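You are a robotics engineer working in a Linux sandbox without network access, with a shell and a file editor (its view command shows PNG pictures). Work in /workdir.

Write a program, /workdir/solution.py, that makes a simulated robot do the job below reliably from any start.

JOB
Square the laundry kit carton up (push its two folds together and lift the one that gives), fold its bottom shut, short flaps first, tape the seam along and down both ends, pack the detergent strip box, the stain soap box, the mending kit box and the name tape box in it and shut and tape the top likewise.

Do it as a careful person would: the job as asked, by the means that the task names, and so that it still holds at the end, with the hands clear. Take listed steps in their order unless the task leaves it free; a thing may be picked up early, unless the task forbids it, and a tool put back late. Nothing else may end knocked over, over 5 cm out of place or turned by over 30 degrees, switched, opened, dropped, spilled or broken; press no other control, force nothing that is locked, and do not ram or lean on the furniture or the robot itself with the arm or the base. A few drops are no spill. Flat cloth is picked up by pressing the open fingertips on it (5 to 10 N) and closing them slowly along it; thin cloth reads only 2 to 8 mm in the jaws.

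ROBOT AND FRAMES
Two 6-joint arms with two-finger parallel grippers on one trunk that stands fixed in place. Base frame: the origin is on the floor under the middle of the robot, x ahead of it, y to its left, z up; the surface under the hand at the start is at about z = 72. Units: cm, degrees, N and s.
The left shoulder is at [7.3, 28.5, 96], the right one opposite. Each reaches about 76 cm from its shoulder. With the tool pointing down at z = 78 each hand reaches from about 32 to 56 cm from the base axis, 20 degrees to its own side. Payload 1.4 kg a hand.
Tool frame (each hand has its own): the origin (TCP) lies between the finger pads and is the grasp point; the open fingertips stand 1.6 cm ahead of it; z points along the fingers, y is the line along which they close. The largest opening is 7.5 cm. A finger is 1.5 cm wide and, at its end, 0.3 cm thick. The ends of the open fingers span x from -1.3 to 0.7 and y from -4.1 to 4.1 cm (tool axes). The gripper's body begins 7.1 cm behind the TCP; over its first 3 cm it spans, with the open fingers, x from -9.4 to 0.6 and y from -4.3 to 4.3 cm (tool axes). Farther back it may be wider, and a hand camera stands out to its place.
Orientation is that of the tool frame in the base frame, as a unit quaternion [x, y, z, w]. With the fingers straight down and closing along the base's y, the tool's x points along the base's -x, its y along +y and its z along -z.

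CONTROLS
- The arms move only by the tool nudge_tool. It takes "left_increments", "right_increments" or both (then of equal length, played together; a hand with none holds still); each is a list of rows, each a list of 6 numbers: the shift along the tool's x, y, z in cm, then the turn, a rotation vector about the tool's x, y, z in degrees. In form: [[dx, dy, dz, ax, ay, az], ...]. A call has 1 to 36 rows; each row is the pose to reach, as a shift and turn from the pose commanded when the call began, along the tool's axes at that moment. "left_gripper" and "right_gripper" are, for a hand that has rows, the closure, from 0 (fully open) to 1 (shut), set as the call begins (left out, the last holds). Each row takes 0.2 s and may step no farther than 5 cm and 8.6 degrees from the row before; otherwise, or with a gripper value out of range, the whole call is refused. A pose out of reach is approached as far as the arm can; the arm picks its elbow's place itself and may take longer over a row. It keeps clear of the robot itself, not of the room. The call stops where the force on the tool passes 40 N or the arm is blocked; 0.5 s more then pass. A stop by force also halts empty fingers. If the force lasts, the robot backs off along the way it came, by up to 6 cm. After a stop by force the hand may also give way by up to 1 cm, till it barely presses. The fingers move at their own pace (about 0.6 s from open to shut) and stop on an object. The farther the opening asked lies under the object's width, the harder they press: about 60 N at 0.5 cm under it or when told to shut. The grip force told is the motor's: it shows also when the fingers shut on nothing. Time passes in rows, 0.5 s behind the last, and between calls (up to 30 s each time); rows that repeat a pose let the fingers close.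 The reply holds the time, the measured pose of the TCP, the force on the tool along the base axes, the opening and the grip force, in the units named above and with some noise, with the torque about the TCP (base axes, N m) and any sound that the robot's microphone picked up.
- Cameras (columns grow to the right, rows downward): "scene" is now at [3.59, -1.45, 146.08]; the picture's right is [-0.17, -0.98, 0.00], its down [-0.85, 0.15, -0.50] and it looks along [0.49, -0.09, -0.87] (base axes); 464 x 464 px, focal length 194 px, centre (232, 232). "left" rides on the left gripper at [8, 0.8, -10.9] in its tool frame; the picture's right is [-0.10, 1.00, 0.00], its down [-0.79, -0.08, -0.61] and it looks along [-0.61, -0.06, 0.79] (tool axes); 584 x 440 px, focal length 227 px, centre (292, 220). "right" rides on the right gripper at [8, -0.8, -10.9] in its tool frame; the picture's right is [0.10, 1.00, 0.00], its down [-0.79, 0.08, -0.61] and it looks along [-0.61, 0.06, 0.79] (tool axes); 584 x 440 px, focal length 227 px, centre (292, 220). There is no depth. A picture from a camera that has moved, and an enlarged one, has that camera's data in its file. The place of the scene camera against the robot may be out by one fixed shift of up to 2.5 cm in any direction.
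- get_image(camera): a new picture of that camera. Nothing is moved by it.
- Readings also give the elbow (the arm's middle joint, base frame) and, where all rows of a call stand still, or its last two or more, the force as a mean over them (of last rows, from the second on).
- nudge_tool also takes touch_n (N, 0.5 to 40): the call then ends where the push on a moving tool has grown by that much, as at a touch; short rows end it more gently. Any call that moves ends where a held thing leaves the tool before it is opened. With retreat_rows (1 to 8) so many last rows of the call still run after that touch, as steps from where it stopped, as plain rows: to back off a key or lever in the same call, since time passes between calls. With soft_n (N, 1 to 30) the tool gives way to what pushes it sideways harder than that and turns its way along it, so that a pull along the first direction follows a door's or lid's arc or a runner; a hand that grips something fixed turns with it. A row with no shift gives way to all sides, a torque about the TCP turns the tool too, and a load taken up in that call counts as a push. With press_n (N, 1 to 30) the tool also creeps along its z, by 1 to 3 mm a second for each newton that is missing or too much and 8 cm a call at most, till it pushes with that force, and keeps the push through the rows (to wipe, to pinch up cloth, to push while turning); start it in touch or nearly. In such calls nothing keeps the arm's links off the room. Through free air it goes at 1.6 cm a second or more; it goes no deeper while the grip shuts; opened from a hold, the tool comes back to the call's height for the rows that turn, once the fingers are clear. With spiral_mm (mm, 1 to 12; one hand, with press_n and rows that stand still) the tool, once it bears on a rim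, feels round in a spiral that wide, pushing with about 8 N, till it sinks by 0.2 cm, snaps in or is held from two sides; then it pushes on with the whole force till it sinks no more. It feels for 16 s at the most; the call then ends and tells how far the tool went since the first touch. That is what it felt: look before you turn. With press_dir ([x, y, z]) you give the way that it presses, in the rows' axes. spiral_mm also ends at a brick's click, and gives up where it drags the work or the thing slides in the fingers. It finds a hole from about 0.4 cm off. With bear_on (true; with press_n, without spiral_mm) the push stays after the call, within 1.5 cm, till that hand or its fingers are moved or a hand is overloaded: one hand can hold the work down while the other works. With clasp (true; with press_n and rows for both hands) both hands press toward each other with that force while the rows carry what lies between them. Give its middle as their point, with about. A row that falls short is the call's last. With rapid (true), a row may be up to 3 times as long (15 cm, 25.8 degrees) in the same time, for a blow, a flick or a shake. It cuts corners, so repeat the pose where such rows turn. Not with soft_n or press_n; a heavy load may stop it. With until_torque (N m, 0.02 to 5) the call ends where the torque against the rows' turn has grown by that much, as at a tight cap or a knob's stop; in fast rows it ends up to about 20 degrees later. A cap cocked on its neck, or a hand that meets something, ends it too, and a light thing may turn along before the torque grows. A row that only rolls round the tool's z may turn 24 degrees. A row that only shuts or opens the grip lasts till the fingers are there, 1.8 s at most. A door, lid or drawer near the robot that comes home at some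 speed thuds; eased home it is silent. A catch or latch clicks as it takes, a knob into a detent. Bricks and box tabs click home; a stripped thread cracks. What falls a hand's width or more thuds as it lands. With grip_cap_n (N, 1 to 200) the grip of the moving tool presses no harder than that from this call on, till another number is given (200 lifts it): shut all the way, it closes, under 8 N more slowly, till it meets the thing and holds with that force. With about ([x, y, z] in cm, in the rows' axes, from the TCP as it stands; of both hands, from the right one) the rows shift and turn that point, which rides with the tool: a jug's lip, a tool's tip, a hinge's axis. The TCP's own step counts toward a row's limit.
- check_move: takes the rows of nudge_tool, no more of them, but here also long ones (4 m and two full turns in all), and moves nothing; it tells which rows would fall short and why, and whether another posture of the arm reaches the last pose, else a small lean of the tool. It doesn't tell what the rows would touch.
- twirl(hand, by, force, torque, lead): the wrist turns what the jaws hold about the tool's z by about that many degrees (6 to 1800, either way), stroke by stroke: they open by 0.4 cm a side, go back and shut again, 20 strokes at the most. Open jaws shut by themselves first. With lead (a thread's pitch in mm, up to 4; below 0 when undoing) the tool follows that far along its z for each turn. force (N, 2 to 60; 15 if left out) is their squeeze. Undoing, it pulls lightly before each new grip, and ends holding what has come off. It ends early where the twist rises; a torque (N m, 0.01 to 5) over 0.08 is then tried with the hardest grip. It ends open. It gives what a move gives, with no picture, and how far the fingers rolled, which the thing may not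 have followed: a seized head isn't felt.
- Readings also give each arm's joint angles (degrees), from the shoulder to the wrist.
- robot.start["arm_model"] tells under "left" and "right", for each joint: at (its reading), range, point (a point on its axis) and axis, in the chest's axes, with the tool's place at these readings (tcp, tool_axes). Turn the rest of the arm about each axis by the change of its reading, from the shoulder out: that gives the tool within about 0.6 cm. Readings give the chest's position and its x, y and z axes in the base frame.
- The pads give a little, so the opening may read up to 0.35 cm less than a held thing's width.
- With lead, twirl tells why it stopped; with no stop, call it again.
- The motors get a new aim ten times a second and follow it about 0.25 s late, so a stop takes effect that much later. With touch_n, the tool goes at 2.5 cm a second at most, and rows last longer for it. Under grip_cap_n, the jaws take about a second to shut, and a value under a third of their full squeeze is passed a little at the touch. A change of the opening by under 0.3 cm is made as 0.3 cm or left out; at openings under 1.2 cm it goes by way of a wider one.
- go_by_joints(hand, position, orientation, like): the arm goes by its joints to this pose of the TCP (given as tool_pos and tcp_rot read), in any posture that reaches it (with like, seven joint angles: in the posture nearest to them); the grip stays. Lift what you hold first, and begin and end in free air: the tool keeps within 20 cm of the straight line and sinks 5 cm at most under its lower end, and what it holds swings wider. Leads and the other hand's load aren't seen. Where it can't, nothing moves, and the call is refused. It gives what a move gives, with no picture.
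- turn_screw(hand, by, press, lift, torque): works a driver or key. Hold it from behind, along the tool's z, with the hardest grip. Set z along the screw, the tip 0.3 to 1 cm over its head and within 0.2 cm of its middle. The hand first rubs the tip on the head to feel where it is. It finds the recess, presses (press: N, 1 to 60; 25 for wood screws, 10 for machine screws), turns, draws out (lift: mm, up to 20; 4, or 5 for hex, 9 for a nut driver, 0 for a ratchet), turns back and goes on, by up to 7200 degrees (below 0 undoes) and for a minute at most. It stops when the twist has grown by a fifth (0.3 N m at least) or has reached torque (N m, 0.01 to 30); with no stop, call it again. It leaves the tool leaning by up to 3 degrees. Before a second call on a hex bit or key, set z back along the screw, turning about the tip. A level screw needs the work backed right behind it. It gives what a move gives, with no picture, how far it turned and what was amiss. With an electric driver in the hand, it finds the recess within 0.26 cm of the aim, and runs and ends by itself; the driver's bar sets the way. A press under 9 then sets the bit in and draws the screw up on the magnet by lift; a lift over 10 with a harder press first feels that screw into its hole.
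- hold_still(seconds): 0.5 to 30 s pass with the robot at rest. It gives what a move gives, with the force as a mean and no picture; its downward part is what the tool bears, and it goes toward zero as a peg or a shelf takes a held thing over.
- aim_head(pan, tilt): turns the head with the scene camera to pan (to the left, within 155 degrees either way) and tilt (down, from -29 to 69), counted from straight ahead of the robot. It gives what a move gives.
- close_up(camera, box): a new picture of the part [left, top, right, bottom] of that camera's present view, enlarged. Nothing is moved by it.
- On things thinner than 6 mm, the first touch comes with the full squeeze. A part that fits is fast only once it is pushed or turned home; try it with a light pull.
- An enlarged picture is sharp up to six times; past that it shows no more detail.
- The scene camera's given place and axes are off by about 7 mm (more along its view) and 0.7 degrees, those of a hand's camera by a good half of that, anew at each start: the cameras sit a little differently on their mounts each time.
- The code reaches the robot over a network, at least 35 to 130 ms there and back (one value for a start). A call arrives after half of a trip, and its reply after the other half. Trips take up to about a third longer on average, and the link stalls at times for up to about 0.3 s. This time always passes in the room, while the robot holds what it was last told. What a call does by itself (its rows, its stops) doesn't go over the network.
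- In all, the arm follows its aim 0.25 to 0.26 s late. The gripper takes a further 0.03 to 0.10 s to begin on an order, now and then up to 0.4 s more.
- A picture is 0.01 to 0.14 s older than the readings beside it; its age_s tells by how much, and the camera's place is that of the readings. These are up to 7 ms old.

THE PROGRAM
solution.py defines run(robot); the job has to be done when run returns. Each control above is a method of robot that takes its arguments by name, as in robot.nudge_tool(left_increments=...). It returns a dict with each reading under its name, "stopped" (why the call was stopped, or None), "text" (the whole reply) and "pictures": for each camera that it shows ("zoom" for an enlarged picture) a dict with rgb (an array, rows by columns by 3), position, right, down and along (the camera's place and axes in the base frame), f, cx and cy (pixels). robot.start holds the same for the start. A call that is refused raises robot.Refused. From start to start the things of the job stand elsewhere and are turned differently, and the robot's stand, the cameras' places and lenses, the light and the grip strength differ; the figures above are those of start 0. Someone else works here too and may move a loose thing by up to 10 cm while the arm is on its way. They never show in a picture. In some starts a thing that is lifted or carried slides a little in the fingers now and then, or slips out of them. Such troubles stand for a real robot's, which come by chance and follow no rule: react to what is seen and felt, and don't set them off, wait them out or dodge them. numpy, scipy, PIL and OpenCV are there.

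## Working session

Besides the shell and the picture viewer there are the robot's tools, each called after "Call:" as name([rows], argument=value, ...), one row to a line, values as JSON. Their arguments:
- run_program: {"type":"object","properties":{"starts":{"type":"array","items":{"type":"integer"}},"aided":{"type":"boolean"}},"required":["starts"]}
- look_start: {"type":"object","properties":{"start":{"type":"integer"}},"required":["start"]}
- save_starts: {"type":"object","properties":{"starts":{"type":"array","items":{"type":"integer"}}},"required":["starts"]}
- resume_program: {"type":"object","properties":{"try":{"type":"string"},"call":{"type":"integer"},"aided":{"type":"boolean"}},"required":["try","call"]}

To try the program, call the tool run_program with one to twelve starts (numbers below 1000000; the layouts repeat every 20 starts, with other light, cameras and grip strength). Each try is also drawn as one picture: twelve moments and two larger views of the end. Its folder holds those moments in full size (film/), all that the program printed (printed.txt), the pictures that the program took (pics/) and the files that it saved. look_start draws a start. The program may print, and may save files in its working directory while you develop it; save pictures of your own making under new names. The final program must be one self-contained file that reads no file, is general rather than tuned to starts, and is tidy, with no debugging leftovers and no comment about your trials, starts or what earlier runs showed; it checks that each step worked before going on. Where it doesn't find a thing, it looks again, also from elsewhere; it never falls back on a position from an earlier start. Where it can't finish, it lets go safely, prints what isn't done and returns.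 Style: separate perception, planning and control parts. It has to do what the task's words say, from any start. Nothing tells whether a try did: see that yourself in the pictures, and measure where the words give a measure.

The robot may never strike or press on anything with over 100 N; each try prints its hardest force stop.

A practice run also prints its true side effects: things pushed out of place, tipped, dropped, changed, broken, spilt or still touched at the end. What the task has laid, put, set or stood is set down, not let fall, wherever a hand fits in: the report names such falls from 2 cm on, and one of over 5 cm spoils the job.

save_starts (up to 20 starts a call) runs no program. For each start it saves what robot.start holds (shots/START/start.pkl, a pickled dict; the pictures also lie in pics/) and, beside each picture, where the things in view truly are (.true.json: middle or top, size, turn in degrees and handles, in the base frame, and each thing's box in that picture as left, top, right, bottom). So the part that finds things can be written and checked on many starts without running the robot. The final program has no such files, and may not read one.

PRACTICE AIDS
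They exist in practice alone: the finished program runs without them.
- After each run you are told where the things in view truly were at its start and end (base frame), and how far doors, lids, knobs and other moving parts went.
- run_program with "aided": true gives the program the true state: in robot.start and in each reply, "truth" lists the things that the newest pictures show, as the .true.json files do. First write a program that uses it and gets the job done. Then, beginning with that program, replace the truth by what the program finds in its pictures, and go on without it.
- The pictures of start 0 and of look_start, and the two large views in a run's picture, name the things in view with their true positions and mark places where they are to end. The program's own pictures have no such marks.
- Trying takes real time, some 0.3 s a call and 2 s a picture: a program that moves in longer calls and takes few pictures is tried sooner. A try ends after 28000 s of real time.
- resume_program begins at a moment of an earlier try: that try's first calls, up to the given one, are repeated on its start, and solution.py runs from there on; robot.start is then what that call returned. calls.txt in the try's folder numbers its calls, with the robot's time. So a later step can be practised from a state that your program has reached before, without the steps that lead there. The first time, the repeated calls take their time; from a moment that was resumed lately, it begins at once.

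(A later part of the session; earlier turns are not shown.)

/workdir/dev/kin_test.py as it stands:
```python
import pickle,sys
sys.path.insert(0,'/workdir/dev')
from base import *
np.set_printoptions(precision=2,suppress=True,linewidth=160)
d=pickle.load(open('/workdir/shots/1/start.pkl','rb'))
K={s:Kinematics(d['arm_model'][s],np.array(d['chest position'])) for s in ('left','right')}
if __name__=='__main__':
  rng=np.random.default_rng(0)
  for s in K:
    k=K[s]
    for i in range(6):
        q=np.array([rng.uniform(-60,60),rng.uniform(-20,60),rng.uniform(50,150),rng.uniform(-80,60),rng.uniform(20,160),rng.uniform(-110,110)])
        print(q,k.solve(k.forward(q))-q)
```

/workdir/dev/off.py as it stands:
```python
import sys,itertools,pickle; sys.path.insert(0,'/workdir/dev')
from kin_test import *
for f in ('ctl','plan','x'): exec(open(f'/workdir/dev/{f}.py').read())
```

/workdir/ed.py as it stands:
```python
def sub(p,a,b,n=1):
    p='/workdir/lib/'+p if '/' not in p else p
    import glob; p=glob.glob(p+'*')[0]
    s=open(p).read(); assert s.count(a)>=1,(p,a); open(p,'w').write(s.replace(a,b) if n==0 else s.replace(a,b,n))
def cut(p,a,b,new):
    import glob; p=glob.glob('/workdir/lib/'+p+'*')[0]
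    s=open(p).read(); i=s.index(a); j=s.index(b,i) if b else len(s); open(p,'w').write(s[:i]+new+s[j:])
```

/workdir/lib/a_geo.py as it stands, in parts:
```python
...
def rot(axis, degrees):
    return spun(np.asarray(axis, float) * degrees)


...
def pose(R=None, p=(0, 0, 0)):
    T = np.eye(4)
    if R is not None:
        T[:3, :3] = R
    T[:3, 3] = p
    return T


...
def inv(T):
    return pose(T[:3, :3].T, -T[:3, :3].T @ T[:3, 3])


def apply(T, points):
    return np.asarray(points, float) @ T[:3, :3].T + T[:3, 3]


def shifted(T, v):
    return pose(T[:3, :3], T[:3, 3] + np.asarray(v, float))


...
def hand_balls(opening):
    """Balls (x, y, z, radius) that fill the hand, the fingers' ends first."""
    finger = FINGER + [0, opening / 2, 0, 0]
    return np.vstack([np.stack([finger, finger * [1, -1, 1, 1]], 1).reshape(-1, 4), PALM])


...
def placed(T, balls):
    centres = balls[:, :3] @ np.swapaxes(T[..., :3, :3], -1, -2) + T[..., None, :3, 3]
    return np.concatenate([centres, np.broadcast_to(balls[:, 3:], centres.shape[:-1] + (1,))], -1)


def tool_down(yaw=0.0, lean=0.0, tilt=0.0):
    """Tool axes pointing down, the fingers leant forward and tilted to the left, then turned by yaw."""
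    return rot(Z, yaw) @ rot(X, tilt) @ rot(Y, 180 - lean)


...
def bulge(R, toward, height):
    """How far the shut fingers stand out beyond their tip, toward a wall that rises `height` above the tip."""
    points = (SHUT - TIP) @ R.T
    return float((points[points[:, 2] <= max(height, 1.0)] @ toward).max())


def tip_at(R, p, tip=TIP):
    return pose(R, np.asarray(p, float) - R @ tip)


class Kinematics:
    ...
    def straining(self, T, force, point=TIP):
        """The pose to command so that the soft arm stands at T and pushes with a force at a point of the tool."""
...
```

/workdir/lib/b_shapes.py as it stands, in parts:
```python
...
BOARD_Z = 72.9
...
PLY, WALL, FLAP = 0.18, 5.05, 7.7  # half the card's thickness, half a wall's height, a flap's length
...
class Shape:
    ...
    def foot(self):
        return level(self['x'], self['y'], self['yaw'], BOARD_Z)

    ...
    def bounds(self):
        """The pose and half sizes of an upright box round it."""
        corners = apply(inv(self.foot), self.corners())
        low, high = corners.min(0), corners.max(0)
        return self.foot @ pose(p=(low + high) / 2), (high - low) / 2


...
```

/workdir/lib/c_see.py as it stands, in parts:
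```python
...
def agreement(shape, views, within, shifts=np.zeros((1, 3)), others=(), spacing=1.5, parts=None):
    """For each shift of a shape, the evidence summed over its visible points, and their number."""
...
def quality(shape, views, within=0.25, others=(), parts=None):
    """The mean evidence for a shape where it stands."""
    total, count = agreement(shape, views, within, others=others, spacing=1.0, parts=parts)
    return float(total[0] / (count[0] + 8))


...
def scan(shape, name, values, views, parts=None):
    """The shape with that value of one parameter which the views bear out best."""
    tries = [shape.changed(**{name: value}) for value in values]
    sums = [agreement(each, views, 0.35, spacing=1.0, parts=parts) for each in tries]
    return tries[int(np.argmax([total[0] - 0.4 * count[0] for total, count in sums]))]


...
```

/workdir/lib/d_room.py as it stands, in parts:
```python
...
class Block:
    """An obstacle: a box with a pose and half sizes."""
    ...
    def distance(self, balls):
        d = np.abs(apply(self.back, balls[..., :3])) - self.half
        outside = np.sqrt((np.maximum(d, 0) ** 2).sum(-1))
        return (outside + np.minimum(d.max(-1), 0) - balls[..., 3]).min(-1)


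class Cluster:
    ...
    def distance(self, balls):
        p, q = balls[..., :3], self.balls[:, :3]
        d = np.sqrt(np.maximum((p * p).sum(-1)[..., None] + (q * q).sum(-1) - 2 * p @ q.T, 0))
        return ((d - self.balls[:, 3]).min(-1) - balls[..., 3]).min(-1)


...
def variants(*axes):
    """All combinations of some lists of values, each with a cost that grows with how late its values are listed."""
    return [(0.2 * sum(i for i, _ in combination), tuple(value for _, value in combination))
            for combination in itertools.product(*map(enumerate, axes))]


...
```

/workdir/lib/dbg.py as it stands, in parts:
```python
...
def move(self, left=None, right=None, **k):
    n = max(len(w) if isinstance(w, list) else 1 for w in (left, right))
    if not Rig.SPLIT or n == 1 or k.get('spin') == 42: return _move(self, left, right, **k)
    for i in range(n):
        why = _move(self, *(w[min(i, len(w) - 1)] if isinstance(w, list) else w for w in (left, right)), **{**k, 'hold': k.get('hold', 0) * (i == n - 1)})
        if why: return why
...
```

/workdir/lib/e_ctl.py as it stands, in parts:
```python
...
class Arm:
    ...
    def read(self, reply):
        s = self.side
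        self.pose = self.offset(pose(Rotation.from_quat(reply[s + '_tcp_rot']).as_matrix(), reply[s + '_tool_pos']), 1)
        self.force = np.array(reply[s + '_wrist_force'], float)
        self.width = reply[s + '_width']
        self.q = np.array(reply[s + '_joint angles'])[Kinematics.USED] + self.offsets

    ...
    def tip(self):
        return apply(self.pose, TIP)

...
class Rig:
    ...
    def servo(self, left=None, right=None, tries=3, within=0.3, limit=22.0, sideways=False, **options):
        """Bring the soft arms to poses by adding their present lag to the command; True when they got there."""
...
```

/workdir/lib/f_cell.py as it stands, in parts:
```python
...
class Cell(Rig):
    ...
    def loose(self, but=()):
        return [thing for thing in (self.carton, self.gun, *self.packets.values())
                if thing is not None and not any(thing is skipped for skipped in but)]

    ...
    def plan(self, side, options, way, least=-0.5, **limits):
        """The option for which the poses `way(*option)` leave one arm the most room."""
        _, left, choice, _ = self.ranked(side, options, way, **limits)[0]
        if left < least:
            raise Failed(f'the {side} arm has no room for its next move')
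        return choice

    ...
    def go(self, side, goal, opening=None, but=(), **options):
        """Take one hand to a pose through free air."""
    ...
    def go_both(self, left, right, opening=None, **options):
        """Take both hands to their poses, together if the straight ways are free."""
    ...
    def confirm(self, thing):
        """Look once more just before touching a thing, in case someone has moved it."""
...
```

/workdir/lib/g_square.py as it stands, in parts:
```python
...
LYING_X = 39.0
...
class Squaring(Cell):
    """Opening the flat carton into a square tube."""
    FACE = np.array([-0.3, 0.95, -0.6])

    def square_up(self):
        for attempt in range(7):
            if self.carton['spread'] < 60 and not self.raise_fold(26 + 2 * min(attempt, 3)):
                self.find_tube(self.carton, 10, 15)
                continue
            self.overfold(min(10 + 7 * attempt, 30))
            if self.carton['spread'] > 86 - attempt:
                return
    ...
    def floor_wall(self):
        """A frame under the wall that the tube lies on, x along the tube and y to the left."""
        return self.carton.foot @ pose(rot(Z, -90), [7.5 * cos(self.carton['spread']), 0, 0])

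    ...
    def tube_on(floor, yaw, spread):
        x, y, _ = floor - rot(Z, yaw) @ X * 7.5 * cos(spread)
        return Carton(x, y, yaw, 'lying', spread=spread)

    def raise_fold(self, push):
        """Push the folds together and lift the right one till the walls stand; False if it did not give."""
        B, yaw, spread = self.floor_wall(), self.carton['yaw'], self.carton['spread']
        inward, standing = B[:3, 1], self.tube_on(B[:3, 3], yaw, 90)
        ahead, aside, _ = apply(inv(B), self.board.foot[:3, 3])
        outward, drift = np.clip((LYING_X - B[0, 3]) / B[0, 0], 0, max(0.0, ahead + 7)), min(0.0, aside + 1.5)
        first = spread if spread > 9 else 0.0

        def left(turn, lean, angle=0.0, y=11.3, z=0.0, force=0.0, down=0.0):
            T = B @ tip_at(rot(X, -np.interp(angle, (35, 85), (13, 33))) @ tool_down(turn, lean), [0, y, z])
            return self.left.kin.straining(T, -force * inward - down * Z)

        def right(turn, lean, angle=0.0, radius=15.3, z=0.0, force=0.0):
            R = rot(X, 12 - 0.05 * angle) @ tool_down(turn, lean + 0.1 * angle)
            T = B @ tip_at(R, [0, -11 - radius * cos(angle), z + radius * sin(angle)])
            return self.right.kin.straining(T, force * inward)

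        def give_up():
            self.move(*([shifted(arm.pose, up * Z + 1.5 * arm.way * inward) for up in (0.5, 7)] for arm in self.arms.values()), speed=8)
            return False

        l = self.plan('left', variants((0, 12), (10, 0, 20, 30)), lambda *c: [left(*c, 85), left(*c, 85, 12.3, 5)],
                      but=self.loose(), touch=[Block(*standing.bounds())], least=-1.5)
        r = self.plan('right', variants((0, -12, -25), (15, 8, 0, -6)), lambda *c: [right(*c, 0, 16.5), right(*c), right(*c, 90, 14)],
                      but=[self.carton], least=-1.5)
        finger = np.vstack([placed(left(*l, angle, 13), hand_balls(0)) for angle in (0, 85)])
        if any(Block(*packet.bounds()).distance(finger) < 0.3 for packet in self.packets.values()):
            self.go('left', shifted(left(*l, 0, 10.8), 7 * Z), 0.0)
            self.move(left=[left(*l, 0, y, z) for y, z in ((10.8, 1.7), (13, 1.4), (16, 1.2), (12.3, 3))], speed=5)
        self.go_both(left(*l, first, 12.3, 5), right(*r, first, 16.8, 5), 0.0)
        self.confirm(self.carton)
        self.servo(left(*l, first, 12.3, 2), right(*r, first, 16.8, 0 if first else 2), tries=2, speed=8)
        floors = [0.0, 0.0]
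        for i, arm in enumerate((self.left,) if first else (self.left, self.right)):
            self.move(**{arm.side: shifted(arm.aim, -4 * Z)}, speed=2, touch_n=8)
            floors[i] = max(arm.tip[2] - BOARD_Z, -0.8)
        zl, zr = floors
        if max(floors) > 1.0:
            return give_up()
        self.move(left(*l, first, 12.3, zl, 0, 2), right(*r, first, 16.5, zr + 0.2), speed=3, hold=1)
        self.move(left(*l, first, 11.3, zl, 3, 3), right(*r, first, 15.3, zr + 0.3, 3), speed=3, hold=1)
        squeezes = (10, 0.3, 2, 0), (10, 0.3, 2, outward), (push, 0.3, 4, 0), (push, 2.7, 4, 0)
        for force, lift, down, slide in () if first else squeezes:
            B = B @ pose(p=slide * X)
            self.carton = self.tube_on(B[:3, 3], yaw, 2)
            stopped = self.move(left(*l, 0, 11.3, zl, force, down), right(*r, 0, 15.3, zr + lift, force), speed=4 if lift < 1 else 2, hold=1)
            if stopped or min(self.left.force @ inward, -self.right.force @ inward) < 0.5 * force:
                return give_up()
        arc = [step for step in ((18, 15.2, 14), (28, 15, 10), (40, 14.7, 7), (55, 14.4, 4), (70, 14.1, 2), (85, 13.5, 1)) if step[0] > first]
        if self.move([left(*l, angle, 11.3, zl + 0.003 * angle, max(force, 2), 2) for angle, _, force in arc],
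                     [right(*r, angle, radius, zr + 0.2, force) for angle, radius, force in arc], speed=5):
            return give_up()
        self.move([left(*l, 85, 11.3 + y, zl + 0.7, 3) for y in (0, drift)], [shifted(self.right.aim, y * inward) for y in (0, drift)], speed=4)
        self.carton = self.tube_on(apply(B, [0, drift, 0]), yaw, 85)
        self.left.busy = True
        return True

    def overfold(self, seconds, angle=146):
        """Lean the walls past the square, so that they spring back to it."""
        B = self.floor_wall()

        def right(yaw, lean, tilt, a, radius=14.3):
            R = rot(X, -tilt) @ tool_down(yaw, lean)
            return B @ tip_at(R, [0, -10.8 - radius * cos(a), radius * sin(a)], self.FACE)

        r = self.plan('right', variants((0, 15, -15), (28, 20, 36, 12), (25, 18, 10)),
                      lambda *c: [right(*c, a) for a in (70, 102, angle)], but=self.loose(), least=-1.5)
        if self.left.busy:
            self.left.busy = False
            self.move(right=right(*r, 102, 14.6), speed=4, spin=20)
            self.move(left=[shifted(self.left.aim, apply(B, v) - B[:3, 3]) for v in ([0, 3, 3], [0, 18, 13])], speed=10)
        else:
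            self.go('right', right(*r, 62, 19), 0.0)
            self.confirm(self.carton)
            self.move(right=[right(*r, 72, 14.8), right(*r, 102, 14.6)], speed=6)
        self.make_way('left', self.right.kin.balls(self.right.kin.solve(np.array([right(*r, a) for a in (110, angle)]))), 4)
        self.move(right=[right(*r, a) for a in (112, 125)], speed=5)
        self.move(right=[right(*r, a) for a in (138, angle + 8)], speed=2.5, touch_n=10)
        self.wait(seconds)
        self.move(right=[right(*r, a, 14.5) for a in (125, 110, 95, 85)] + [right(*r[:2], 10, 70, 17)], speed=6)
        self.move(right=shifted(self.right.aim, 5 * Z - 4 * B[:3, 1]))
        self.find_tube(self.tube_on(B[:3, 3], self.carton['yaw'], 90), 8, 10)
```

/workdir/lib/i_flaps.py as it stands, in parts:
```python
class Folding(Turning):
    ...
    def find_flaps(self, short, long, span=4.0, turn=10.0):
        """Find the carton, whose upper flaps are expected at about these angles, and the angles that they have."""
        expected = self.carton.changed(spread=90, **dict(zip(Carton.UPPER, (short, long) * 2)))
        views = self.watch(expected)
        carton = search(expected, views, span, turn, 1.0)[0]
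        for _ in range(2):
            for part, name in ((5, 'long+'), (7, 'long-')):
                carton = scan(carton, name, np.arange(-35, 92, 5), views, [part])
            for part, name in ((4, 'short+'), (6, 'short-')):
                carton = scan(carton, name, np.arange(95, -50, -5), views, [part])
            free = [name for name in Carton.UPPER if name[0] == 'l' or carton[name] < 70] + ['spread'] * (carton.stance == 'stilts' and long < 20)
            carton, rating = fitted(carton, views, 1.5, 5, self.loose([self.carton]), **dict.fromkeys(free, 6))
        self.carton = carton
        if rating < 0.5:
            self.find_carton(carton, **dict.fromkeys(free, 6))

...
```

Call:
resume_program(try="096_start37", call=23, aided=true)

```text
start 37: the program ran to its end; ended at 111 s after 30 calls; force stops 0; side effects: none; picture: runs/097_start37/film.png
truly, at the start (base frame, cm): laundry kit carton middle [33.6, 5.5, 73.1], turned -89.0 degrees; detergent strip box middle [47.8, 25.0, 74.3], turned 145.0 degrees; laundry kit carton inside top [29.1, 5.4, 80.7], turned -89.0 degrees; stain soap box middle [36.9, 30.1, 74.4], turned -92.0 degrees; mending kit box middle [29.0, 27.9, 74.0], turned -86.0 degrees; name tape box middle [23.6, 39.0, 74.1], turned 78.0 degrees; laundry kit carton back bottom flap middle [25.0, -9.7, 74.0], turned to 0.0 degrees (shut 90.0, open 0.0); laundry kit carton front bottom flap middle [24.7, 5.3, 73.1], turned to 0.0 degrees (shut 90.0, open 0.0); laundry kit carton back wall middle [33.9, -9.5, 74.0], turned to 178.0 degrees (shut 90.0, open 0.0); black work board middle [34.8, -3.0, 72.4], turned -89.0 degrees; laundry kit carton left bottom flap middle [25.0, 8.8, 73.7], turned to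 0.0 degrees (shut 90.0, open 0.0); laundry kit carton left wall middle [33.5, 9.0, 73.7], turned to 2.0 degrees (shut 90.0, open 0.0); laundry kit carton back top flap middle [42.8, -9.3, 74.0], turned to 0.0 degrees (shut 90.0, open 0.0); laundry kit carton front top flap middle [42.4, 5.7, 73.1], turned to 0.0 degrees (shut 90.0, open 0.0); laundry kit carton left top flap middle [42.0, 9.2, 73.7], turned to 0.0 degrees (shut 90.0, open 0.0); red tape gun middle [35.9, -35.9, 75.8], turned 1.0 degrees
truly, at the end (base frame, cm): laundry kit carton middle [40.1, -0.7, 73.1], turned -89.0 degrees; detergent strip box middle [47.8, 25.0, 74.3], turned 145.0 degrees; stain soap box middle [36.9, 30.1, 74.4], turned -92.0 degrees; mending kit box middle [29.0, 27.9, 74.0], turned -86.0 degrees; name tape box middle [23.6, 39.0, 74.1], turned 78.0 degrees; laundry kit carton left bottom flap middle [31.3, 10.6, 80.8], turned to 0.0 degrees (shut 90.0, open 0.0); laundry kit carton left wall middle [39.8, 10.8, 80.8], turned to 92.0 degrees (shut 90.0, open 0.0); laundry kit carton right bottom flap middle [31.8, -11.8, 80.8], turned to -0.0 degrees (shut 90.0, open 0.0); laundry kit carton back bottom flap middle [31.2, -0.3, 88.4], turned to 0.0 degrees (shut 90.0, open 0.0); laundry kit carton right wall middle [40.3, -11.6, 80.8], turned to 92.0 degrees (shut 90.0, open 0.0); laundry kit carton back wall middle [40.0, -0.1, 88.4], turned to 88.0 degrees (shut 90.0, open 0.0); laundry kit carton left top flap middle [48.3, 11.0, 80.8], turned to 0.0 degrees (shut 90.0, open 0.0); laundry kit carton right top flap middle [48.8, -11.4, 80.8], turned to -0.0 degrees (shut 90.0, open 0.0); laundry kit carton back top flap middle [48.9, 0.1, 88.4], turned to 0.0 degrees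 (shut 90.0, open 0.0); red tape gun middle [35.9, -35.9, 75.8], turned 1.0 degrees; laundry kit carton front bottom flap middle [31.2, -0.9, 73.1], turned to 0.0 degrees (shut 90.0, open 0.0)
truly, parts that move: laundry kit carton back bottom flap turns from 90 (shut) to 0 (open) degrees: 0 at the start, 0 to 0 on the way, 0 at the end; laundry kit carton front bottom flap turns from 90 (shut) to 0 (open) degrees: 0 at the start, 0 to 0 on the way, 0 at the end; laundry kit carton back wall turns from 90 (shut) to 0 (open) degrees: 178 at the start, 45.3 to 178 on the way, 88 at the end; laundry kit carton left bottom flap turns from 90 (shut) to 0 (open) degrees: 0 at the start, 0 to 0 on the way, 0 at the end; laundry kit carton left wall turns from 90 (shut) to 0 (open) degrees: 2 at the start, 2 to 134.7 on the way, 92 at the end; laundry kit carton back top flap turns from 90 (shut) to 0 (open) degrees: 0 at the start, 0 to 0 on the way, 0 at the end; laundry kit carton front top flap turns from 90 (shut) to 0 (open) degrees: 0 at the start, 0 to 0.1 on the way, 0.1 at the end; laundry kit carton left top flap turns from 90 (shut) to 0 (open) degrees: 0 at the start, 0 to 0 on the way, 0 at the end
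resumed 096_start37 23 0.0
  plan raise_fold left 2.5 (0, 10)
  plan raise_fold right 4.0 (0, 8)
#24 L p=-0.1,12.3,4.9 c=-0.0,12.3,5.0 F=1,-0,-0 R p=-0.1,-27.7,5.1 c=-0.0,-27.8,5.0 F=1,0,-0 Lw=2  
#28 L p=0.1,12.3,2.2 c=0.1,12.3,2.1 F=-1,1,1 R p=0.1,-27.8,2.1 c=0.1,-27.9,1.9 F=1,0,0 Lw=2  
#29 L p=0.0,12.3,-0.1 c=0.1,12.3,-0.1 F=1,1,1 Lw=2  STOP in row 8 (left hand): the force on the tool changed by as much
#30 R p=0.1,-27.7,0.1 c=0.1,-27.9,0.1 F=-0,-0,3 Lw=2  STOP in row 7 (right hand): the force on the tool changed by as muc
#31 L p=-0.0,12.3,-0.1 c=-0.1,12.5,-0.2 F=-0,0,2 R p=0.0,-27.4,0.3 c=0.0,-27.5,0.3 F=1,1,-1 Lw=2  
#32 L p=-0.1,11.2,-0.1 c=0.0,10.7,0.0 F=-0,3,0 R p=-0.0,-26.0,0.4 c=0.1,-25.5,0.6 F=-0,-3,-1 Lw=2  
#33 L p=-0.1,11.1,-0.1 c=0.5,8.6,0.8 F=-2,10,2 R p=0.1,-25.8,0.5 c=0.2,-23.7,1.2 F=-0,-10,-2 Lw=2  
#34 L p=5.1,11.0,-0.1 c=6.5,8.5,0.7 F=-2,8,2 R p=6.5,-25.8,0.5 c=6.4,-23.5,1.2 F=-1,-8,1 Lw=2  
#35 L p=5.2,10.5,-0.0 c=6.6,4.3,2.5 F=-1,25,7 R p=6.5,-25.3,0.6 c=6.2,-19.2,2.9 F=2,-24,-0 Lw=2  
#36 L p=5.2,10.5,-0.0 c=6.6,4.3,2.5 F=-1,25,6 R p=6.6,-25.1,3.0 c=6.2,-19.2,5.3 F=2,-22,1 Lw=12  
#37 L p=5.6,11.7,-0.1 c=6.1,11.1,0.2 F=-1,4,4 R p=6.2,-12.3,14.0 c=6.3,-11.8,13.9 F=-2,-2,-0 Lw=86  
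#38 L p=6.1,4.4,0.7 c=6.3,3.9,1.0 F=-1,2,-1 R p=6.1,-19.0,13.7 c=6.3,-18.6,13.9 F=1,-0,0  
True
  plan overfold right 4.0 (0, 28, 25)
#41 R p=7.0,-17.5,13.7 c=7.3,-16.2,12.9 F=-2,-4,6 Lw=101  
#42 L p=6.3,21.9,13.9 c=6.3,21.9,14.0 F=0,0,0 Lw=102  
#43 R p=7.3,-11.2,10.6 c=7.3,-11.0,10.4 F=-1,-3,1 Lw=125  
#44 R p=7.3,-9.9,9.0 c=7.3,-8.9,8.5 F=0,0,1 Lw=135  STOP in row 10 (right hand): the force on the tool changed by as mu
#46 R p=7.5,-24.9,15.3 c=7.3,-24.6,14.2 F=1,0,0  
#47 R p=7.7,-28.5,20.4 c=7.3,-28.6,19.2 F=-1,-0,0  
#50 L p=-1.5,16.6,26.6 c=-1.5,16.6,26.5 F=1,-0,1 w=7.48 R p=-0.1,-25.3,31.3 c=-0.2,-25.2,31.3 F=0,-1,-0 w=7.51  
  fit carton 0.81 3 
  fit carton 0.83 3 
#53 111s  40,-0,81/-88 Lw=92 | 40,-1/-89 92,0,0,0,0
```

Call:
resume_program(try="096_start21", call=25, aided=true)

```text
start 21: the program ran to its end; ended at 128 s after 30 calls; force stops 0; side effects: none; picture: runs/098_start21/film.png
truly, at the start (base frame, cm): laundry kit carton middle [29.7, -7.3, 73.1], turned -92.0 degrees; detergent strip box middle [41.5, 12.1, 74.3], turned -155.0 degrees; laundry kit carton inside top [25.2, -7.2, 80.7], turned -92.0 degrees; stain soap box middle [26.6, 25.6, 74.4], turned -90.0 degrees; mending kit box middle [29.8, 14.7, 74.0], turned -103.0 degrees; name tape box middle [19.8, 24.6, 74.1], turned 100.0 degrees; laundry kit carton left wall middle [29.8, -3.8, 73.7], turned to 2.0 degrees (shut 90.0, open 0.0); laundry kit carton left top flap middle [38.3, -4.1, 73.7], turned to 0.0 degrees (shut 90.0, open 0.0); laundry kit carton front top flap middle [38.6, -7.6, 73.1], turned to 0.0 degrees (shut 90.0, open 0.0); black work board middle [30.4, -15.9, 72.4], turned -92.0 degrees; laundry kit carton back wall middle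 [29.2, -22.3, 74.0], turned to 178.0 degrees (shut 90.0, open 0.0); laundry kit carton left bottom flap middle [21.3, -3.6, 73.7], turned to 0.0 degrees (shut 90.0, open 0.0); laundry kit carton front bottom flap middle [20.8, -7.1, 73.1], turned to 0.0 degrees (shut 90.0, open 0.0); laundry kit carton back top flap middle [38.1, -22.6, 74.0], turned to 0.0 degrees (shut 90.0, open 0.0); laundry kit carton back bottom flap middle [20.3, -22.0, 74.0], turned to 0.0 degrees (shut 90.0, open 0.0); carton leaflet middle [65.2, -17.9, 85.3], turned -86.0 degrees
truly, at the end (base frame, cm): laundry kit carton middle [37.6, -6.4, 73.1], turned -92.0 degrees; detergent strip box middle [41.6, 12.3, 74.3], turned -155.0 degrees; laundry kit carton inside top [33.2, -6.3, 80.7], turned -92.0 degrees; stain soap box middle [26.6, 25.6, 74.4], turned -90.0 degrees; mending kit box middle [29.8, 14.7, 74.0], turned -103.0 degrees; name tape box middle [19.8, 24.6, 74.1], turned 100.0 degrees; laundry kit carton back bottom flap middle [28.4, -18.6, 81.9], turned to 0.1 degrees (shut 90.0, open 0.0); laundry kit carton back wall middle [37.3, -18.8, 81.9], turned to 145.9 degrees (shut 90.0, open 0.0); laundry kit carton right bottom flap middle [28.6, -23.5, 77.3], turned to -0.0 degrees (shut 90.0, open 0.0); laundry kit carton back top flap middle [46.1, -19.1, 81.9], turned to 0.1 degrees (shut 90.0, open 0.0); black work board middle [30.4, -15.9, 72.4], turned -92.0 degrees; laundry kit carton left bottom flap middle [29.3, -1.3, 77.6], turned to 0.0 degrees (shut 90.0, open 0.0); laundry kit carton front bottom flap middle [28.7, -6.2, 73.1], turned to 0.7 degrees (shut 90.0, open 0.0); laundry kit carton left wall middle [37.8, -1.5, 77.6], turned to 34.1 degrees (shut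 90.0, open 0.0); laundry kit carton left top flap middle [46.2, -1.8, 77.6], turned to 0.0 degrees (shut 90.0, open 0.0); red tape gun middle [29.7, -48.8, 75.8], turned -2.0 degrees
truly, parts that move: laundry kit carton left wall turns from 90 (shut) to 0 (open) degrees: 2 at the start, 2 to 87.5 on the way, 34.1 at the end; laundry kit carton left top flap turns from 90 (shut) to 0 (open) degrees: 0 at the start, 0 to 0 on the way, 0 at the end; laundry kit carton front top flap turns from 90 (shut) to 0 (open) degrees: 0 at the start, 0 to 0.2 on the way, 0.2 at the end; laundry kit carton back wall turns from 90 (shut) to 0 (open) degrees: 178 at the start, 92.5 to 178 on the way, 145.9 at the end; laundry kit carton left bottom flap turns from 90 (shut) to 0 (open) degrees: 0 at the start, 0 to 0 on the way, 0 at the end; laundry kit carton front bottom flap turns from 90 (shut) to 0 (open) degrees: 0 at the start, 0 to 0.8 on the way, 0.7 at the end; laundry kit carton back top flap turns from 90 (shut) to 0 (open) degrees: 0 at the start, 0 to 0.1 on the way, 0.1 at the end; laundry kit carton back bottom flap turns from 90 (shut) to 0 (open) degrees: 0 at the start, 0 to 0.1 on the way, 0.1 at the end
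resumed 096_start21 25 0.1
  plan raise_fold left 2.8 (12, 0)
  plan raise_fold right 3.3 (0, 0)
#26 L p=-0.2,12.3,5.0 c=0.0,12.3,5.0 F=1,0,-0 R p=-0.1,-27.7,5.0 c=-0.0,-27.8,5.0 F=1,-0,-0 Lw=2  
#30 L p=0.0,12.2,2.2 c=0.2,12.3,2.0 F=0,-1,0 R p=-0.1,-27.8,2.1 c=0.1,-27.9,2.0 F=0,-0,1 Lw=2  
#31 L p=0.0,12.3,-0.1 c=0.2,12.3,-0.1 F=-0,0,2 Lw=2  STOP in row 8 (left hand): the force on the tool changed by as much
#32 R p=-0.1,-27.8,-0.4 c=0.1,-27.9,-0.4 F=1,-1,3 Lw=2  STOP in row 9 (right hand): the force on the tool changed by as muc
#33 L p=0.1,12.4,-0.1 c=-0.0,12.5,-0.2 F=-1,1,4 R p=-0.2,-27.5,-0.2 c=0.0,-27.5,-0.2 F=1,-0,-1 Lw=2  
#34 L p=0.1,11.2,-0.1 c=0.3,10.6,-0.0 F=-1,2,1 R p=-0.3,-25.9,-0.1 c=-0.2,-25.5,0.0 F=1,-3,0 Lw=2  
#35 L p=0.0,11.1,0.1 c=1.0,8.2,0.9 F=-1,8,-0 R p=-0.1,-25.7,-0.1 c=-0.6,-23.6,0.5 F=1,-8,0 Lw=2  
#36 L p=7.9,11.0,-0.0 c=8.7,8.3,0.8 F=-1,8,0 R p=8.0,-25.8,-0.1 c=7.6,-23.4,0.5 F=-2,-8,0 Lw=2  
#37 L p=7.7,10.6,0.1 c=9.3,3.6,3.1 F=0,25,2 R p=8.1,-25.3,-0.2 c=6.8,-19.1,2.0 F=1,-25,3 Lw=2  
#38 L p=7.7,10.6,0.1 c=9.3,3.6,3.1 F=2,22,4 R p=7.9,-25.2,2.1 c=6.9,-19.1,4.5 F=0,-23,-0 Lw=2  
#39 L p=7.8,12.2,-0.1 c=8.0,11.1,0.1 F=-1,6,7 R p=7.8,-15.2,13.6 c=8.0,-11.9,13.3 F=-0,-9,18 Lw=70  
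#40 L p=7.8,12.0,-0.1 c=8.1,10.0,1.0 F=1,13,4 R p=7.8,-15.1,13.7 c=8.0,-12.5,13.3 F=0,-9,17 Lw=71  
True
  plan overfold right 4.0 (0, 28, 25)
#43 R p=7.8,-13.2,14.5 c=9.0,-10.1,12.9 F=-3,-5,12 Lw=79  
#44 L p=8.0,28.3,13.8 c=8.1,28.0,14.0 F=-1,-1,-0 Lw=77  
#45 R p=7.8,-10.7,14.5 c=9.0,-4.9,10.4 F=-7,-3,28  
#46 R p=7.7,-10.2,14.4 c=9.0,-4.2,9.7 F=-1,-2,0 Lw=34  STOP in row 6 (right hand): the force on the tool changed by as muc
#48 R p=9.6,-21.3,23.2 c=9.0,-18.5,14.2 F=0,0,-1 Lw=34  
#49 R p=10.3,-23.2,29.3 c=9.0,-22.5,19.2 F=0,1,-0 Lw=34  
#52 L p=-9.4,19.3,32.7 c=-9.4,19.3,32.8 F=0,-0,1 w=7.51 R p=-3.5,-13.4,24.9 c=-3.6,-13.3,25.0 F=1,0,-0 w=7.48 Lw=34  
  fit carton 0.73 3 
  fit carton 0.85 3 
#55 128s  Lw=34 | 38,-12/89 34,0,0,0,0
```

```bash
cd /workdir; cp -r lib lib_bak11; cat ed.py; python3 - <<'E'
from ed import *
cut('g_', "    def raise_fold(self, push):", "    def overfold(", '''    def raise_fold(self, push):
        """Push the folds together and lift the right one till the walls stand; False if it did not give.

        A fingertip on the board has only just hold of the flat fold, so it takes a deeper hold once that is loose."""
        B, yaw, spread = self.floor_wall(), self.carton['yaw'], self.carton['spread']
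        inward, standing, flat = B[:3, 1], self.tube_on(B[:3, 3], yaw, 90), spread < 10
        ahead, aside, _ = apply(inv(B), self.board.foot[:3, 3])
        outward, drift = np.clip((LYING_X - B[0, 3]) / B[0, 0], 0, max(0.0, ahead + 7)), min(0.0, aside + 1.5)
        first, floors = (2.0, 0.5) if flat else (spread, 2.0), [0.0, 0.0]

        def left(turn, lean, angle=0.0, out=0.0, up=0.0, force=0.0, down=0.0):
            T = B @ tip_at(rot(X, -np.interp(angle, (35, 85), (13, 33))) @ tool_down(turn, lean), [0, 11.3 + out, floors[0] + up])
            return self.left.kin.straining(T, -force * inward - down * Z)

        def right(turn, lean, angle, depth, out=0.0, up=0.0, force=0.0):
            R = rot(X, 13 - 0.05 * angle) @ tool_down(turn, lean + 0.1 * angle)
            fold = np.array([0, -11, 2 * PLY]) + rot(X, -angle) @ [0, -15.1, -2 * PLY]
            T = B @ tip_at(R, fold - Y * (bulge(R, Y, depth) + out) + Z * (floors[1] + up - depth))
            return self.right.kin.straining(T, force * inward)

        def swing(*steps, **options):
            """Both hands through steps (angle, depth, force) of the fold's arc; True if they were stopped."""
            return self.move([left(*l, angle, 0, 0.003 * angle, max(force, 2), 2) for angle, _, force in steps],
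                             [right(*r, angle, depth, 0, 0, force) for angle, depth, force in steps], **options)

        def give_up():
            self.move(*([shifted(arm.pose, up * Z + 1.5 * arm.way * inward) for up in (0.5, 7)] for arm in self.arms.values()), speed=8)
            return False

        l = self.plan('left', variants((0, 12), (10, 0, 20, 30)), lambda *c: [left(*c, 85), left(*c, 85, 1, 5)],
                      but=self.loose(), touch=[Block(*standing.bounds())], least=-1.5)
        r = self.plan('right', variants((0, -12, -25), (15, 8, 0, -6)), lambda *c: [right(*c, 2, 0.5, 1.3), right(*c, 2, 0.5), right(*c, 90, 2)],
                      but=[self.carton], least=-1.5)
        finger = np.vstack([placed(left(*l, angle, 1.7), hand_balls(0)) for angle in (0, 85)])
        if any(Block(*packet.bounds()).distance(finger) < 0.3 for packet in self.packets.values()):
            self.go('left', left(*l, 0, -0.5, 7), 0.0)
            self.move(left=[left(*l, 0, out, up) for out, up in ((-0.5, 1.7), (1.7, 1.4), (4.7, 1.2), (1, 3))], speed=5)
        self.go_both(left(*l, first[0], 1, 5), right(*r, *first, 1.3, 5), 0.0)
        self.confirm(self.carton)
        self.servo(left(*l, first[0], 1, 2), right(*r, *first, 1.3, 2 * flat), tries=2, speed=8)
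        for i, arm in enumerate((self.left, self.right)[:1 + flat]):
            self.move(**{arm.side: shifted(arm.aim, -4 * Z)}, speed=2, touch_n=8)
            floors[i] = max(arm.tip[2] - BOARD_Z, -0.8)
        if max(floors) > 1.0:
            return give_up()
        self.move(left(*l, first[0], 1, 0, 0, 2), right(*r, *first, 1.1), speed=3, hold=1)
        swing((*first, 3), speed=3, hold=1)
        if flat:
            for angle, force, down, slide in ((3, 10, 2, 0), (3, 10, 2, outward), (3, push, 4, 0), (12, push, 4, 0)):
                B = B @ pose(p=slide * X)
                self.carton = self.tube_on(B[:3, 3], yaw, 2)
                stopped = self.move(left(*l, 0, 0, 0, force, down), right(*r, angle, 0.5, 0, 0, force), speed=4 if angle < 5 else 2, hold=1)
                if stopped or min(self.left.force @ inward, -self.right.force @ inward) < 0.5 * force:
                    return give_up()
            if swing((20, 0.5, 14), (30, 0.5, 10), (42, 0.5, 7), speed=5, hold=15):
                return give_up()
            self.move([left(*l, 0, 0, 0, force, 2) for force in (4, 2, 2)],
                      [right(*r, 28, 0.5, 0, 0, 4), right(*r, 14, 0.7, 0.5), right(*r, 7, 1.6, 1.0)], speed=6, hold=1)
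            swing((7, 1.6, 3), (7, 1.6, 16), speed=3, hold=1)
        arc = (12, 1.6, 16), (20, 1.6, 13), (28, 1.7, 10), (40, 1.7, 7), (55, 1.7, 4), (70, 1.7, 2), (85, 2.0, 1)
        if swing(*[step for step in arc if step[0] > first[0]], speed=5) or np.linalg.norm(self.right.force) > 16:
            return give_up()
        self.move([left(*l, 85, out, 0.7, 3) for out in (0, drift)], [shifted(self.right.aim, out * inward) for out in (0, drift)], speed=4)
        self.carton = self.tube_on(apply(B, [0, drift, 0]), yaw, 85)
        self.left.busy = True
        return True

''')
E
./mkj x3; sed -n '/^def scan/,/^def [a-z]*(/p;/^def quality/,/^def [a-z]*(/p;/^def agreement/,/^def [a-z]*(/p' lib/c_see.py | head -90
```

```text
def sub(p,a,b,n=1):
    p='/workdir/lib/'+p if '/' not in p else p
    import glob; p=glob.glob(p+'*')[0]
    s=open(p).read(); assert s.count(a)>=1,(p,a); open(p,'w').write(s.replace(a,b) if n==0 else s.replace(a,b,n))
def cut(p,a,b,new):
    import glob; p=glob.glob('/workdir/lib/'+p+'*')[0]
    s=open(p).read(); i=s.index(a); j=s.index(b,i) if b else len(s); open(p,'w').write(s[:i]+new+s[j:])
def agreement(shape, views, within, shifts=np.zeros((1, 3)), others=(), spacing=1.5, parts=None):
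    """For each shift of a shape, the evidence summed over its visible points, and their number."""
    total, count = np.zeros(len(shifts)), np.zeros(len(shifts))
    for view in views:
        line = Outline(shape, view, others, spacing, whole=True)
        reach = int(np.clip(2 ** round(math.log2(within * view.scale(shape.foot[:3, 3]))), 1, 16))
        maps = view.evidence(shape.COLOURS, reach)
        turn = np.rint(np.arctan2(line.normals[:, 1], line.normals[:, 0]) * View.TURNS / (2 * np.pi)).astype(int) % View.TURNS
        layers, points = np.concatenate([turn, np.full(len(line.inner), View.TURNS)]), np.vstack([line.points, line.inner])
        if parts is not None:
            chosen = np.isin(np.concatenate([line.edge[:, 0], line.face[:, 0]]), parts)
            layers, points = layers[chosen], points[chosen]
        pixels = view.project(points + shifts[:, None])
        seen = view.look_up(view.clear, pixels)
        total += (view.look_up(maps, pixels, layers) * seen).sum(1) / 255
        count += seen.sum(1)
    return total, count


def quality(shape, views, within=0.25, others=(), parts=None):
def quality(shape, views, within=0.25, others=(), parts=None):
    """The mean evidence for a shape where it stands."""
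    total, count = agreement(shape, views, within, others=others, spacing=1.0, parts=parts)
    return float(total[0] / (count[0] + 8))


def search(shape, views, span, turn, step, within=None, others=(), keep=1):
def scan(shape, name, values, views, parts=None):
    """The shape with that value of one parameter which the views bear out best."""
    tries = [shape.changed(**{name: value}) for value in values]
    sums = [agreement(each, views, 0.35, spacing=1.0, parts=parts) for each in tries]
    return tries[int(np.argmax([total[0] - 0.4 * count[0] for total, count in sums]))]


def fitted(shape, views, span, turn, others=(), **doubts):
```

Call:
resume_program(try="096_start21", call=25, aided=true)

```text
start 21: the program ran to its end; ended at 143 s after 36 calls; force stops 0; side effects: none; picture: runs/099_start21/film.png
truly, at the start (base frame, cm): laundry kit carton middle [29.7, -7.3, 73.1], turned -92.0 degrees; detergent strip box middle [41.5, 12.1, 74.3], turned -155.0 degrees; laundry kit carton inside top [25.2, -7.2, 80.7], turned -92.0 degrees; stain soap box middle [26.6, 25.6, 74.4], turned -90.0 degrees; mending kit box middle [29.8, 14.7, 74.0], turned -103.0 degrees; name tape box middle [19.8, 24.6, 74.1], turned 100.0 degrees; laundry kit carton left wall middle [29.8, -3.8, 73.7], turned to 2.0 degrees (shut 90.0, open 0.0); laundry kit carton left top flap middle [38.3, -4.1, 73.7], turned to 0.0 degrees (shut 90.0, open 0.0); laundry kit carton front top flap middle [38.6, -7.6, 73.1], turned to 0.0 degrees (shut 90.0, open 0.0); black work board middle [30.4, -15.9, 72.4], turned -92.0 degrees; laundry kit carton back wall middle [29.2, -22.3, 74.0], turned to 178.0 degrees (shut 90.0, open 0.0); laundry kit carton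 left bottom flap middle [21.3, -3.6, 73.7], turned to 0.0 degrees (shut 90.0, open 0.0); laundry kit carton front bottom flap middle [20.8, -7.1, 73.1], turned to 0.0 degrees (shut 90.0, open 0.0); laundry kit carton back top flap middle [38.1, -22.6, 74.0], turned to 0.0 degrees (shut 90.0, open 0.0); laundry kit carton back bottom flap middle [20.3, -22.0, 74.0], turned to 0.0 degrees (shut 90.0, open 0.0); carton leaflet middle [65.2, -17.9, 85.3], turned -86.0 degrees
truly, at the end (base frame, cm): laundry kit carton middle [36.6, -5.8, 73.1], turned -91.0 degrees; detergent strip box middle [41.5, 12.8, 74.3], turned -159.0 degrees; laundry kit carton inside top [32.1, -5.7, 80.7], turned -91.0 degrees; stain soap box middle [26.6, 25.6, 74.4], turned -90.0 degrees; mending kit box middle [29.8, 14.7, 74.0], turned -103.0 degrees; name tape box middle [19.8, 24.6, 74.1], turned 100.0 degrees; laundry kit carton back bottom flap middle [27.5, -20.2, 77.2], turned to 0.1 degrees (shut 90.0, open 0.0); laundry kit carton right bottom flap middle [27.8, -23.9, 75.0], turned to 0.8 degrees (shut 90.0, open 0.0); laundry kit carton back wall middle [36.3, -20.3, 77.2], turned to 165.5 degrees (shut 90.0, open 0.0); black work board middle [30.4, -15.9, 72.4], turned -92.0 degrees; laundry kit carton back top flap middle [45.2, -20.4, 77.2], turned to 0.2 degrees (shut 90.0, open 0.0); laundry kit carton front bottom flap middle [27.7, -5.6, 73.1], turned to 1.1 degrees (shut 90.0, open 0.0); laundry kit carton left bottom flap middle [28.1, -1.9, 75.4], turned to -0.9 degrees (shut 90.0, open 0.0); laundry kit carton left wall middle [36.6, -2.0, 75.3], turned to 14.5 degrees (shut 90.0, open 0.0); laundry kit carton front top flap middle [45.4, -5.9, 73.1], turned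 to 0.8 degrees (shut 90.0, open 0.0); laundry kit carton left top flap middle [45.1, -2.1, 75.3], turned to 0.1 degrees (shut 90.0, open 0.0)
truly, parts that move: laundry kit carton left wall turns from 90 (shut) to 0 (open) degrees: 2 at the start, 2 to 66.9 on the way, 14.5 at the end; laundry kit carton left top flap turns from 90 (shut) to 0 (open) degrees: 0 at the start, 0 to 0.1 on the way, 0.1 at the end; laundry kit carton front top flap turns from 90 (shut) to 0 (open) degrees: 0 at the start, 0 to 0.8 on the way, 0.8 at the end; laundry kit carton back wall turns from 90 (shut) to 0 (open) degrees: 178 at the start, 113.1 to 178 on the way, 165.5 at the end; laundry kit carton left bottom flap turns from 90 (shut) to 0 (open) degrees: 0 at the start, -1.2 to 0.1 on the way, -0.9 at the end; laundry kit carton front bottom flap turns from 90 (shut) to 0 (open) degrees: 0 at the start, 0 to 1.2 on the way, 1.1 at the end; laundry kit carton back top flap turns from 90 (shut) to 0 (open) degrees: 0 at the start, 0 to 0.2 on the way, 0.2 at the end; laundry kit carton back bottom flap turns from 90 (shut) to 0 (open) degrees: 0 at the start, 0 to 0.2 on the way, 0.1 at the end
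resumed 096_start21 25 0.1
  plan raise_fold left 2.8 (12, 0)
  plan raise_fold right 3.2 (0, 0)
#26 L p=-0.2,12.3,4.9 c=0.0,12.3,5.0 F=1,0,-0 R p=-0.0,-27.6,5.0 c=0.0,-27.7,5.0 F=-1,0,0 Lw=2  
#30 L p=0.0,12.3,2.2 c=0.2,12.3,2.1 F=-0,-1,0 R p=-0.1,-27.7,2.0 c=0.0,-27.8,2.0 F=0,0,1 Lw=2  
#31 L p=0.0,12.3,-0.1 c=0.2,12.3,-0.1 F=1,-0,2 Lw=2  STOP in row 8 (left hand): the force on the tool changed by as much
#32 R p=-0.1,-27.7,-0.4 c=0.0,-27.8,-0.4 F=2,-1,2 Lw=2  STOP in row 8 (right hand): the force on the tool changed by as muc
#33 L p=-0.0,12.3,-0.1 c=-0.0,12.5,-0.2 F=2,1,4 R p=-0.1,-27.5,-0.4 c=0.0,-27.5,-0.4 F=1,-0,-0 Lw=2  
#34 L p=-0.0,11.1,-0.0 c=0.3,10.5,0.1 F=-1,2,1 R p=-0.4,-26.0,-0.2 c=-0.2,-25.6,-0.2 F=1,-3,-1 Lw=2  
#35 L p=-0.2,10.9,0.0 c=1.0,8.2,0.9 F=1,7,-0 R p=-0.2,-25.8,-0.1 c=-0.6,-23.7,0.5 F=0,-8,0 Lw=2  
#36 L p=7.8,10.8,0.0 c=8.7,8.3,0.8 F=-2,8,0 R p=8.0,-25.9,-0.1 c=7.5,-23.6,0.5 F=-2,-8,0 Lw=2  
#37 L p=7.6,10.4,0.1 c=9.3,3.6,3.1 F=4,23,4 R p=8.0,-25.5,-0.2 c=6.8,-19.3,2.1 F=1,-24,-1 Lw=2  
#38 L p=7.6,10.4,0.1 c=9.3,3.6,3.1 F=2,23,4 R p=7.9,-25.4,2.1 c=6.8,-19.0,4.4 F=0,-23,0 Lw=2  
#39 L p=7.7,11.4,-0.1 c=8.4,9.3,0.6 F=0,6,3 R p=8.0,-24.2,9.1 c=7.8,-20.8,9.7 F=1,-11,2 Lw=2  
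#40 L p=7.7,11.4,-0.2 c=8.1,10.8,-0.1 F=-1,4,5 R p=7.7,-27.3,-0.0 c=8.0,-27.4,-0.2 F=1,-1,0 Lw=2  
#41 L p=7.8,10.7,0.0 c=9.0,6.4,1.7 F=2,15,1 R p=8.0,-25.6,-0.0 c=7.2,-21.9,1.0 F=1,-14,3 Lw=2  
#42 L p=7.8,12.1,-0.1 c=8.0,11.1,0.1 F=2,7,8 R p=8.0,-16.0,13.3 c=8.0,-12.8,13.0 F=-1,-11,18 Lw=67  
#43 L p=7.6,13.7,6.4 c=7.8,13.6,6.9 F=1,1,-1 R p=7.8,-17.8,20.3 c=8.0,-17.5,20.3 F=-1,-1,-1 Lw=47  
False
  plan overfold right 4.0 (0, 28, 25)
#47 R p=8.9,-21.4,15.4 c=9.0,-21.4,15.4 F=1,0,-0 Lw=14  
  confirm carton 0.55 0.67 [1.9 0.5] 3
#51 R p=9.0,-9.4,12.9 c=9.0,-9.4,12.9 F=-1,-1,1 Lw=14  
#52 R p=9.0,-4.3,10.4 c=9.0,-4.3,10.4 F=-1,-2,-0 Lw=14  
#53 R p=8.8,0.4,5.0 c=9.0,0.4,4.9 F=-1,-1,0 Lw=14  
#55 R p=9.0,-18.1,14.3 c=9.0,-17.9,14.2 F=1,1,0 Lw=14  
#56 R p=9.1,-21.9,19.2 c=9.0,-21.9,19.2 F=-0,1,-2 Lw=14  
#58 L p=-9.3,20.0,32.7 c=-9.4,19.9,32.8 F=0,-1,0 w=7.51 R p=-3.5,-12.8,24.9 c=-3.6,-12.7,25.0 F=-1,-0,-0 w=7.48 Lw=14  
  fit carton 0.82 3 
  fit carton 0.86 3 
#61 142s  Lw=14 | 37,-12/-90 15,0,0,0,0
```

```bash
cd /workdir; python3 - <<'E'
from ed import *
cut('g_', "            if swing((20, 0.5, 14)", "        self.move([left(*l, 85, out", '''            if swing(*[(angle, 0.3, force) for angle, force in self.ARC], speed=5, hold=10):
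                return give_up()
            self.move(left(*l, 85, 0, 0, 2, 2), [right(*r, *step) for step in ((60, 0.4, 1), (40, 0.4, 1.5), (22, 0.4, 2), (14, 2.0, 1.5))], speed=8, hold=6)
            swing((14, 2.0, 3), (14, 2.0, 16), speed=4, hold=1)
        if swing(*[(angle, 1.3, force) for angle, force in self.ARC if angle > first[0]], speed=5) or np.linalg.norm(self.right.force) > 16:
            return give_up()
''')
sub('g_', "    FACE = np.array([-0.3, 0.95, -0.6])\n", "    FACE = np.array([-0.3, 0.95, -0.6])  # where the finger's side bears on a wall\n    ARC = (20, 17), (29, 13), (41, 10), (55, 7), (70, 5), (85, 3)  # the walls' angle and the push that it takes\n")
sub('g_', "so it takes a deeper hold once that is loose.", "so it lifts that once, then again with a deeper hold.")
sub('g_', "(2.0, 0.5) if flat else (spread, 2.0)", "(2.0, 0.5) if flat else (spread, 2.2)")
sub('i_', """            for part, name in ((4, 'short+'), (6, 'short-')):
                carton = scan(carton, name, np.arange(95, -50, -5), views, [part])
""", """            for part, name in ((4, 'short+'), (6, 'short-')):
                carton = scan(carton, name, np.arange(95, -50, -5), views, [part])
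                print('  short', name, carton[name], round(quality(carton, views, 0.35, parts=[part]), 2), np.round(agreement(carton, views, 0.35, spacing=1.0, parts=[part]), 1).ravel())
""")
E
./mkj x3; cat > t_fl.py <<'E'
import sys,glob,pickle
sys.argv=sys.argv
exec(open('off.py').read()) if False else None
E
cat off.py; ls runs/096_start33/*.pkl | tr '\n' ' ' | sed 's/runs.096_start33.//g'
```

```text
import pickle,sys,glob,json,time,os
for f in ('a_','b_','c_','d_','e_','f_'): exec(open(glob.glob(f'/workdir/lib/{f}*.py')[0]).read())
np.set_printoptions(precision=2,suppress=True,linewidth=170)
_d=pickle.load(open('/workdir/shots/1/start.pkl','rb'))
K={s:Kinematics(_d['arm_model'][s],np.array(_d['chest position'])) for s in ('left','right')}
def load(name):
    d=pickle.load(open(name+'.pkl','rb')); d['pic']['rgb']=cv2.imread(name+'.png')[...,::-1]
    v=View(d['pic'],(),d['T']); v.clear=np.unpackbits(d['clear'])[:v.clear.size].reshape(v.clear.shape); v.d=d; v.camera=d['cam']; v.posture=d['posture']; return v
def draw(v,shapes,T=None,scale=1):
    im=v.rgb.copy(); im[v.clear==0]=im[v.clear==0]//2+np.array([60,0,60],np.uint8); old=v.T
    im=cv2.resize(im,None,fx=scale,fy=scale,interpolation=cv2.INTER_CUBIC)
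    if T is not None: v.T=T
    for i,s in enumerate(shapes):
        l=Outline(s,v,shapes[:i]+shapes[i+1:])
        for p in l.pixels: cv2.circle(im,tuple(int(x) for x in ((p+.5)*scale-.5)*16),20,(0,255,0),-1,cv2.LINE_AA,4)
    v.T=old; return im
def sheet(ims,cols,out='/workdir/v/m.png'):
    h=max(i.shape[0] for i in ims); w=max(i.shape[1] for i in ims); M=np.zeros((h*((len(ims)+cols-1)//cols),w*cols,3),np.uint8)
    for j,i in enumerate(ims): M[h*(j//cols):h*(j//cols)+i.shape[0],w*(j%cols):w*(j%cols)+i.shape[1]]=i
    cv2.imwrite(out,M[...,::-1])
state.pkl v000l.pkl v000r.pkl v000s.pkl v002r.pkl v004r.pkl v006r.pkl v008r.pkl v010r.pkl v012l.pkl v014l.pkl v016l.pkl v018l.pkl v020l.pkl v022s.pkl v023s.pkl v025s.pkl v026l.pkl v027r.pkl v049s.pkl v050l.pkl v051r.pkl v054s.pkl v055r.pkl v067s.pkl v068l.pkl v069r.pkl v072s.pkl v073l.pkl v074r.pkl v082s.pkl v083l.pkl v084r.pkl v087s.pkl v088l.pkl v089r.pkl v100s.pkl v101l.pkl v102r.pkl v119s.pkl v120l.pkl v121r.pkl v134s.pkl v135l.pkl v136r.pkl v139s.pkl v140l.pkl v141r.pkl v150s.pkl v151l.pkl v152r.pkl v164s.pkl v165l.pkl v166r.pkl v169s.pkl v170l.pkl v171r.pkl v180s.pkl v181l.pkl v182r.pkl v193s.pkl v194l.pkl v195r.pkl v198s.pkl v199l.pkl v200r.pkl v209s.pkl v210l.pkl v211r.pkl v223s.pkl v224l.pkl v225r.pkl 
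```

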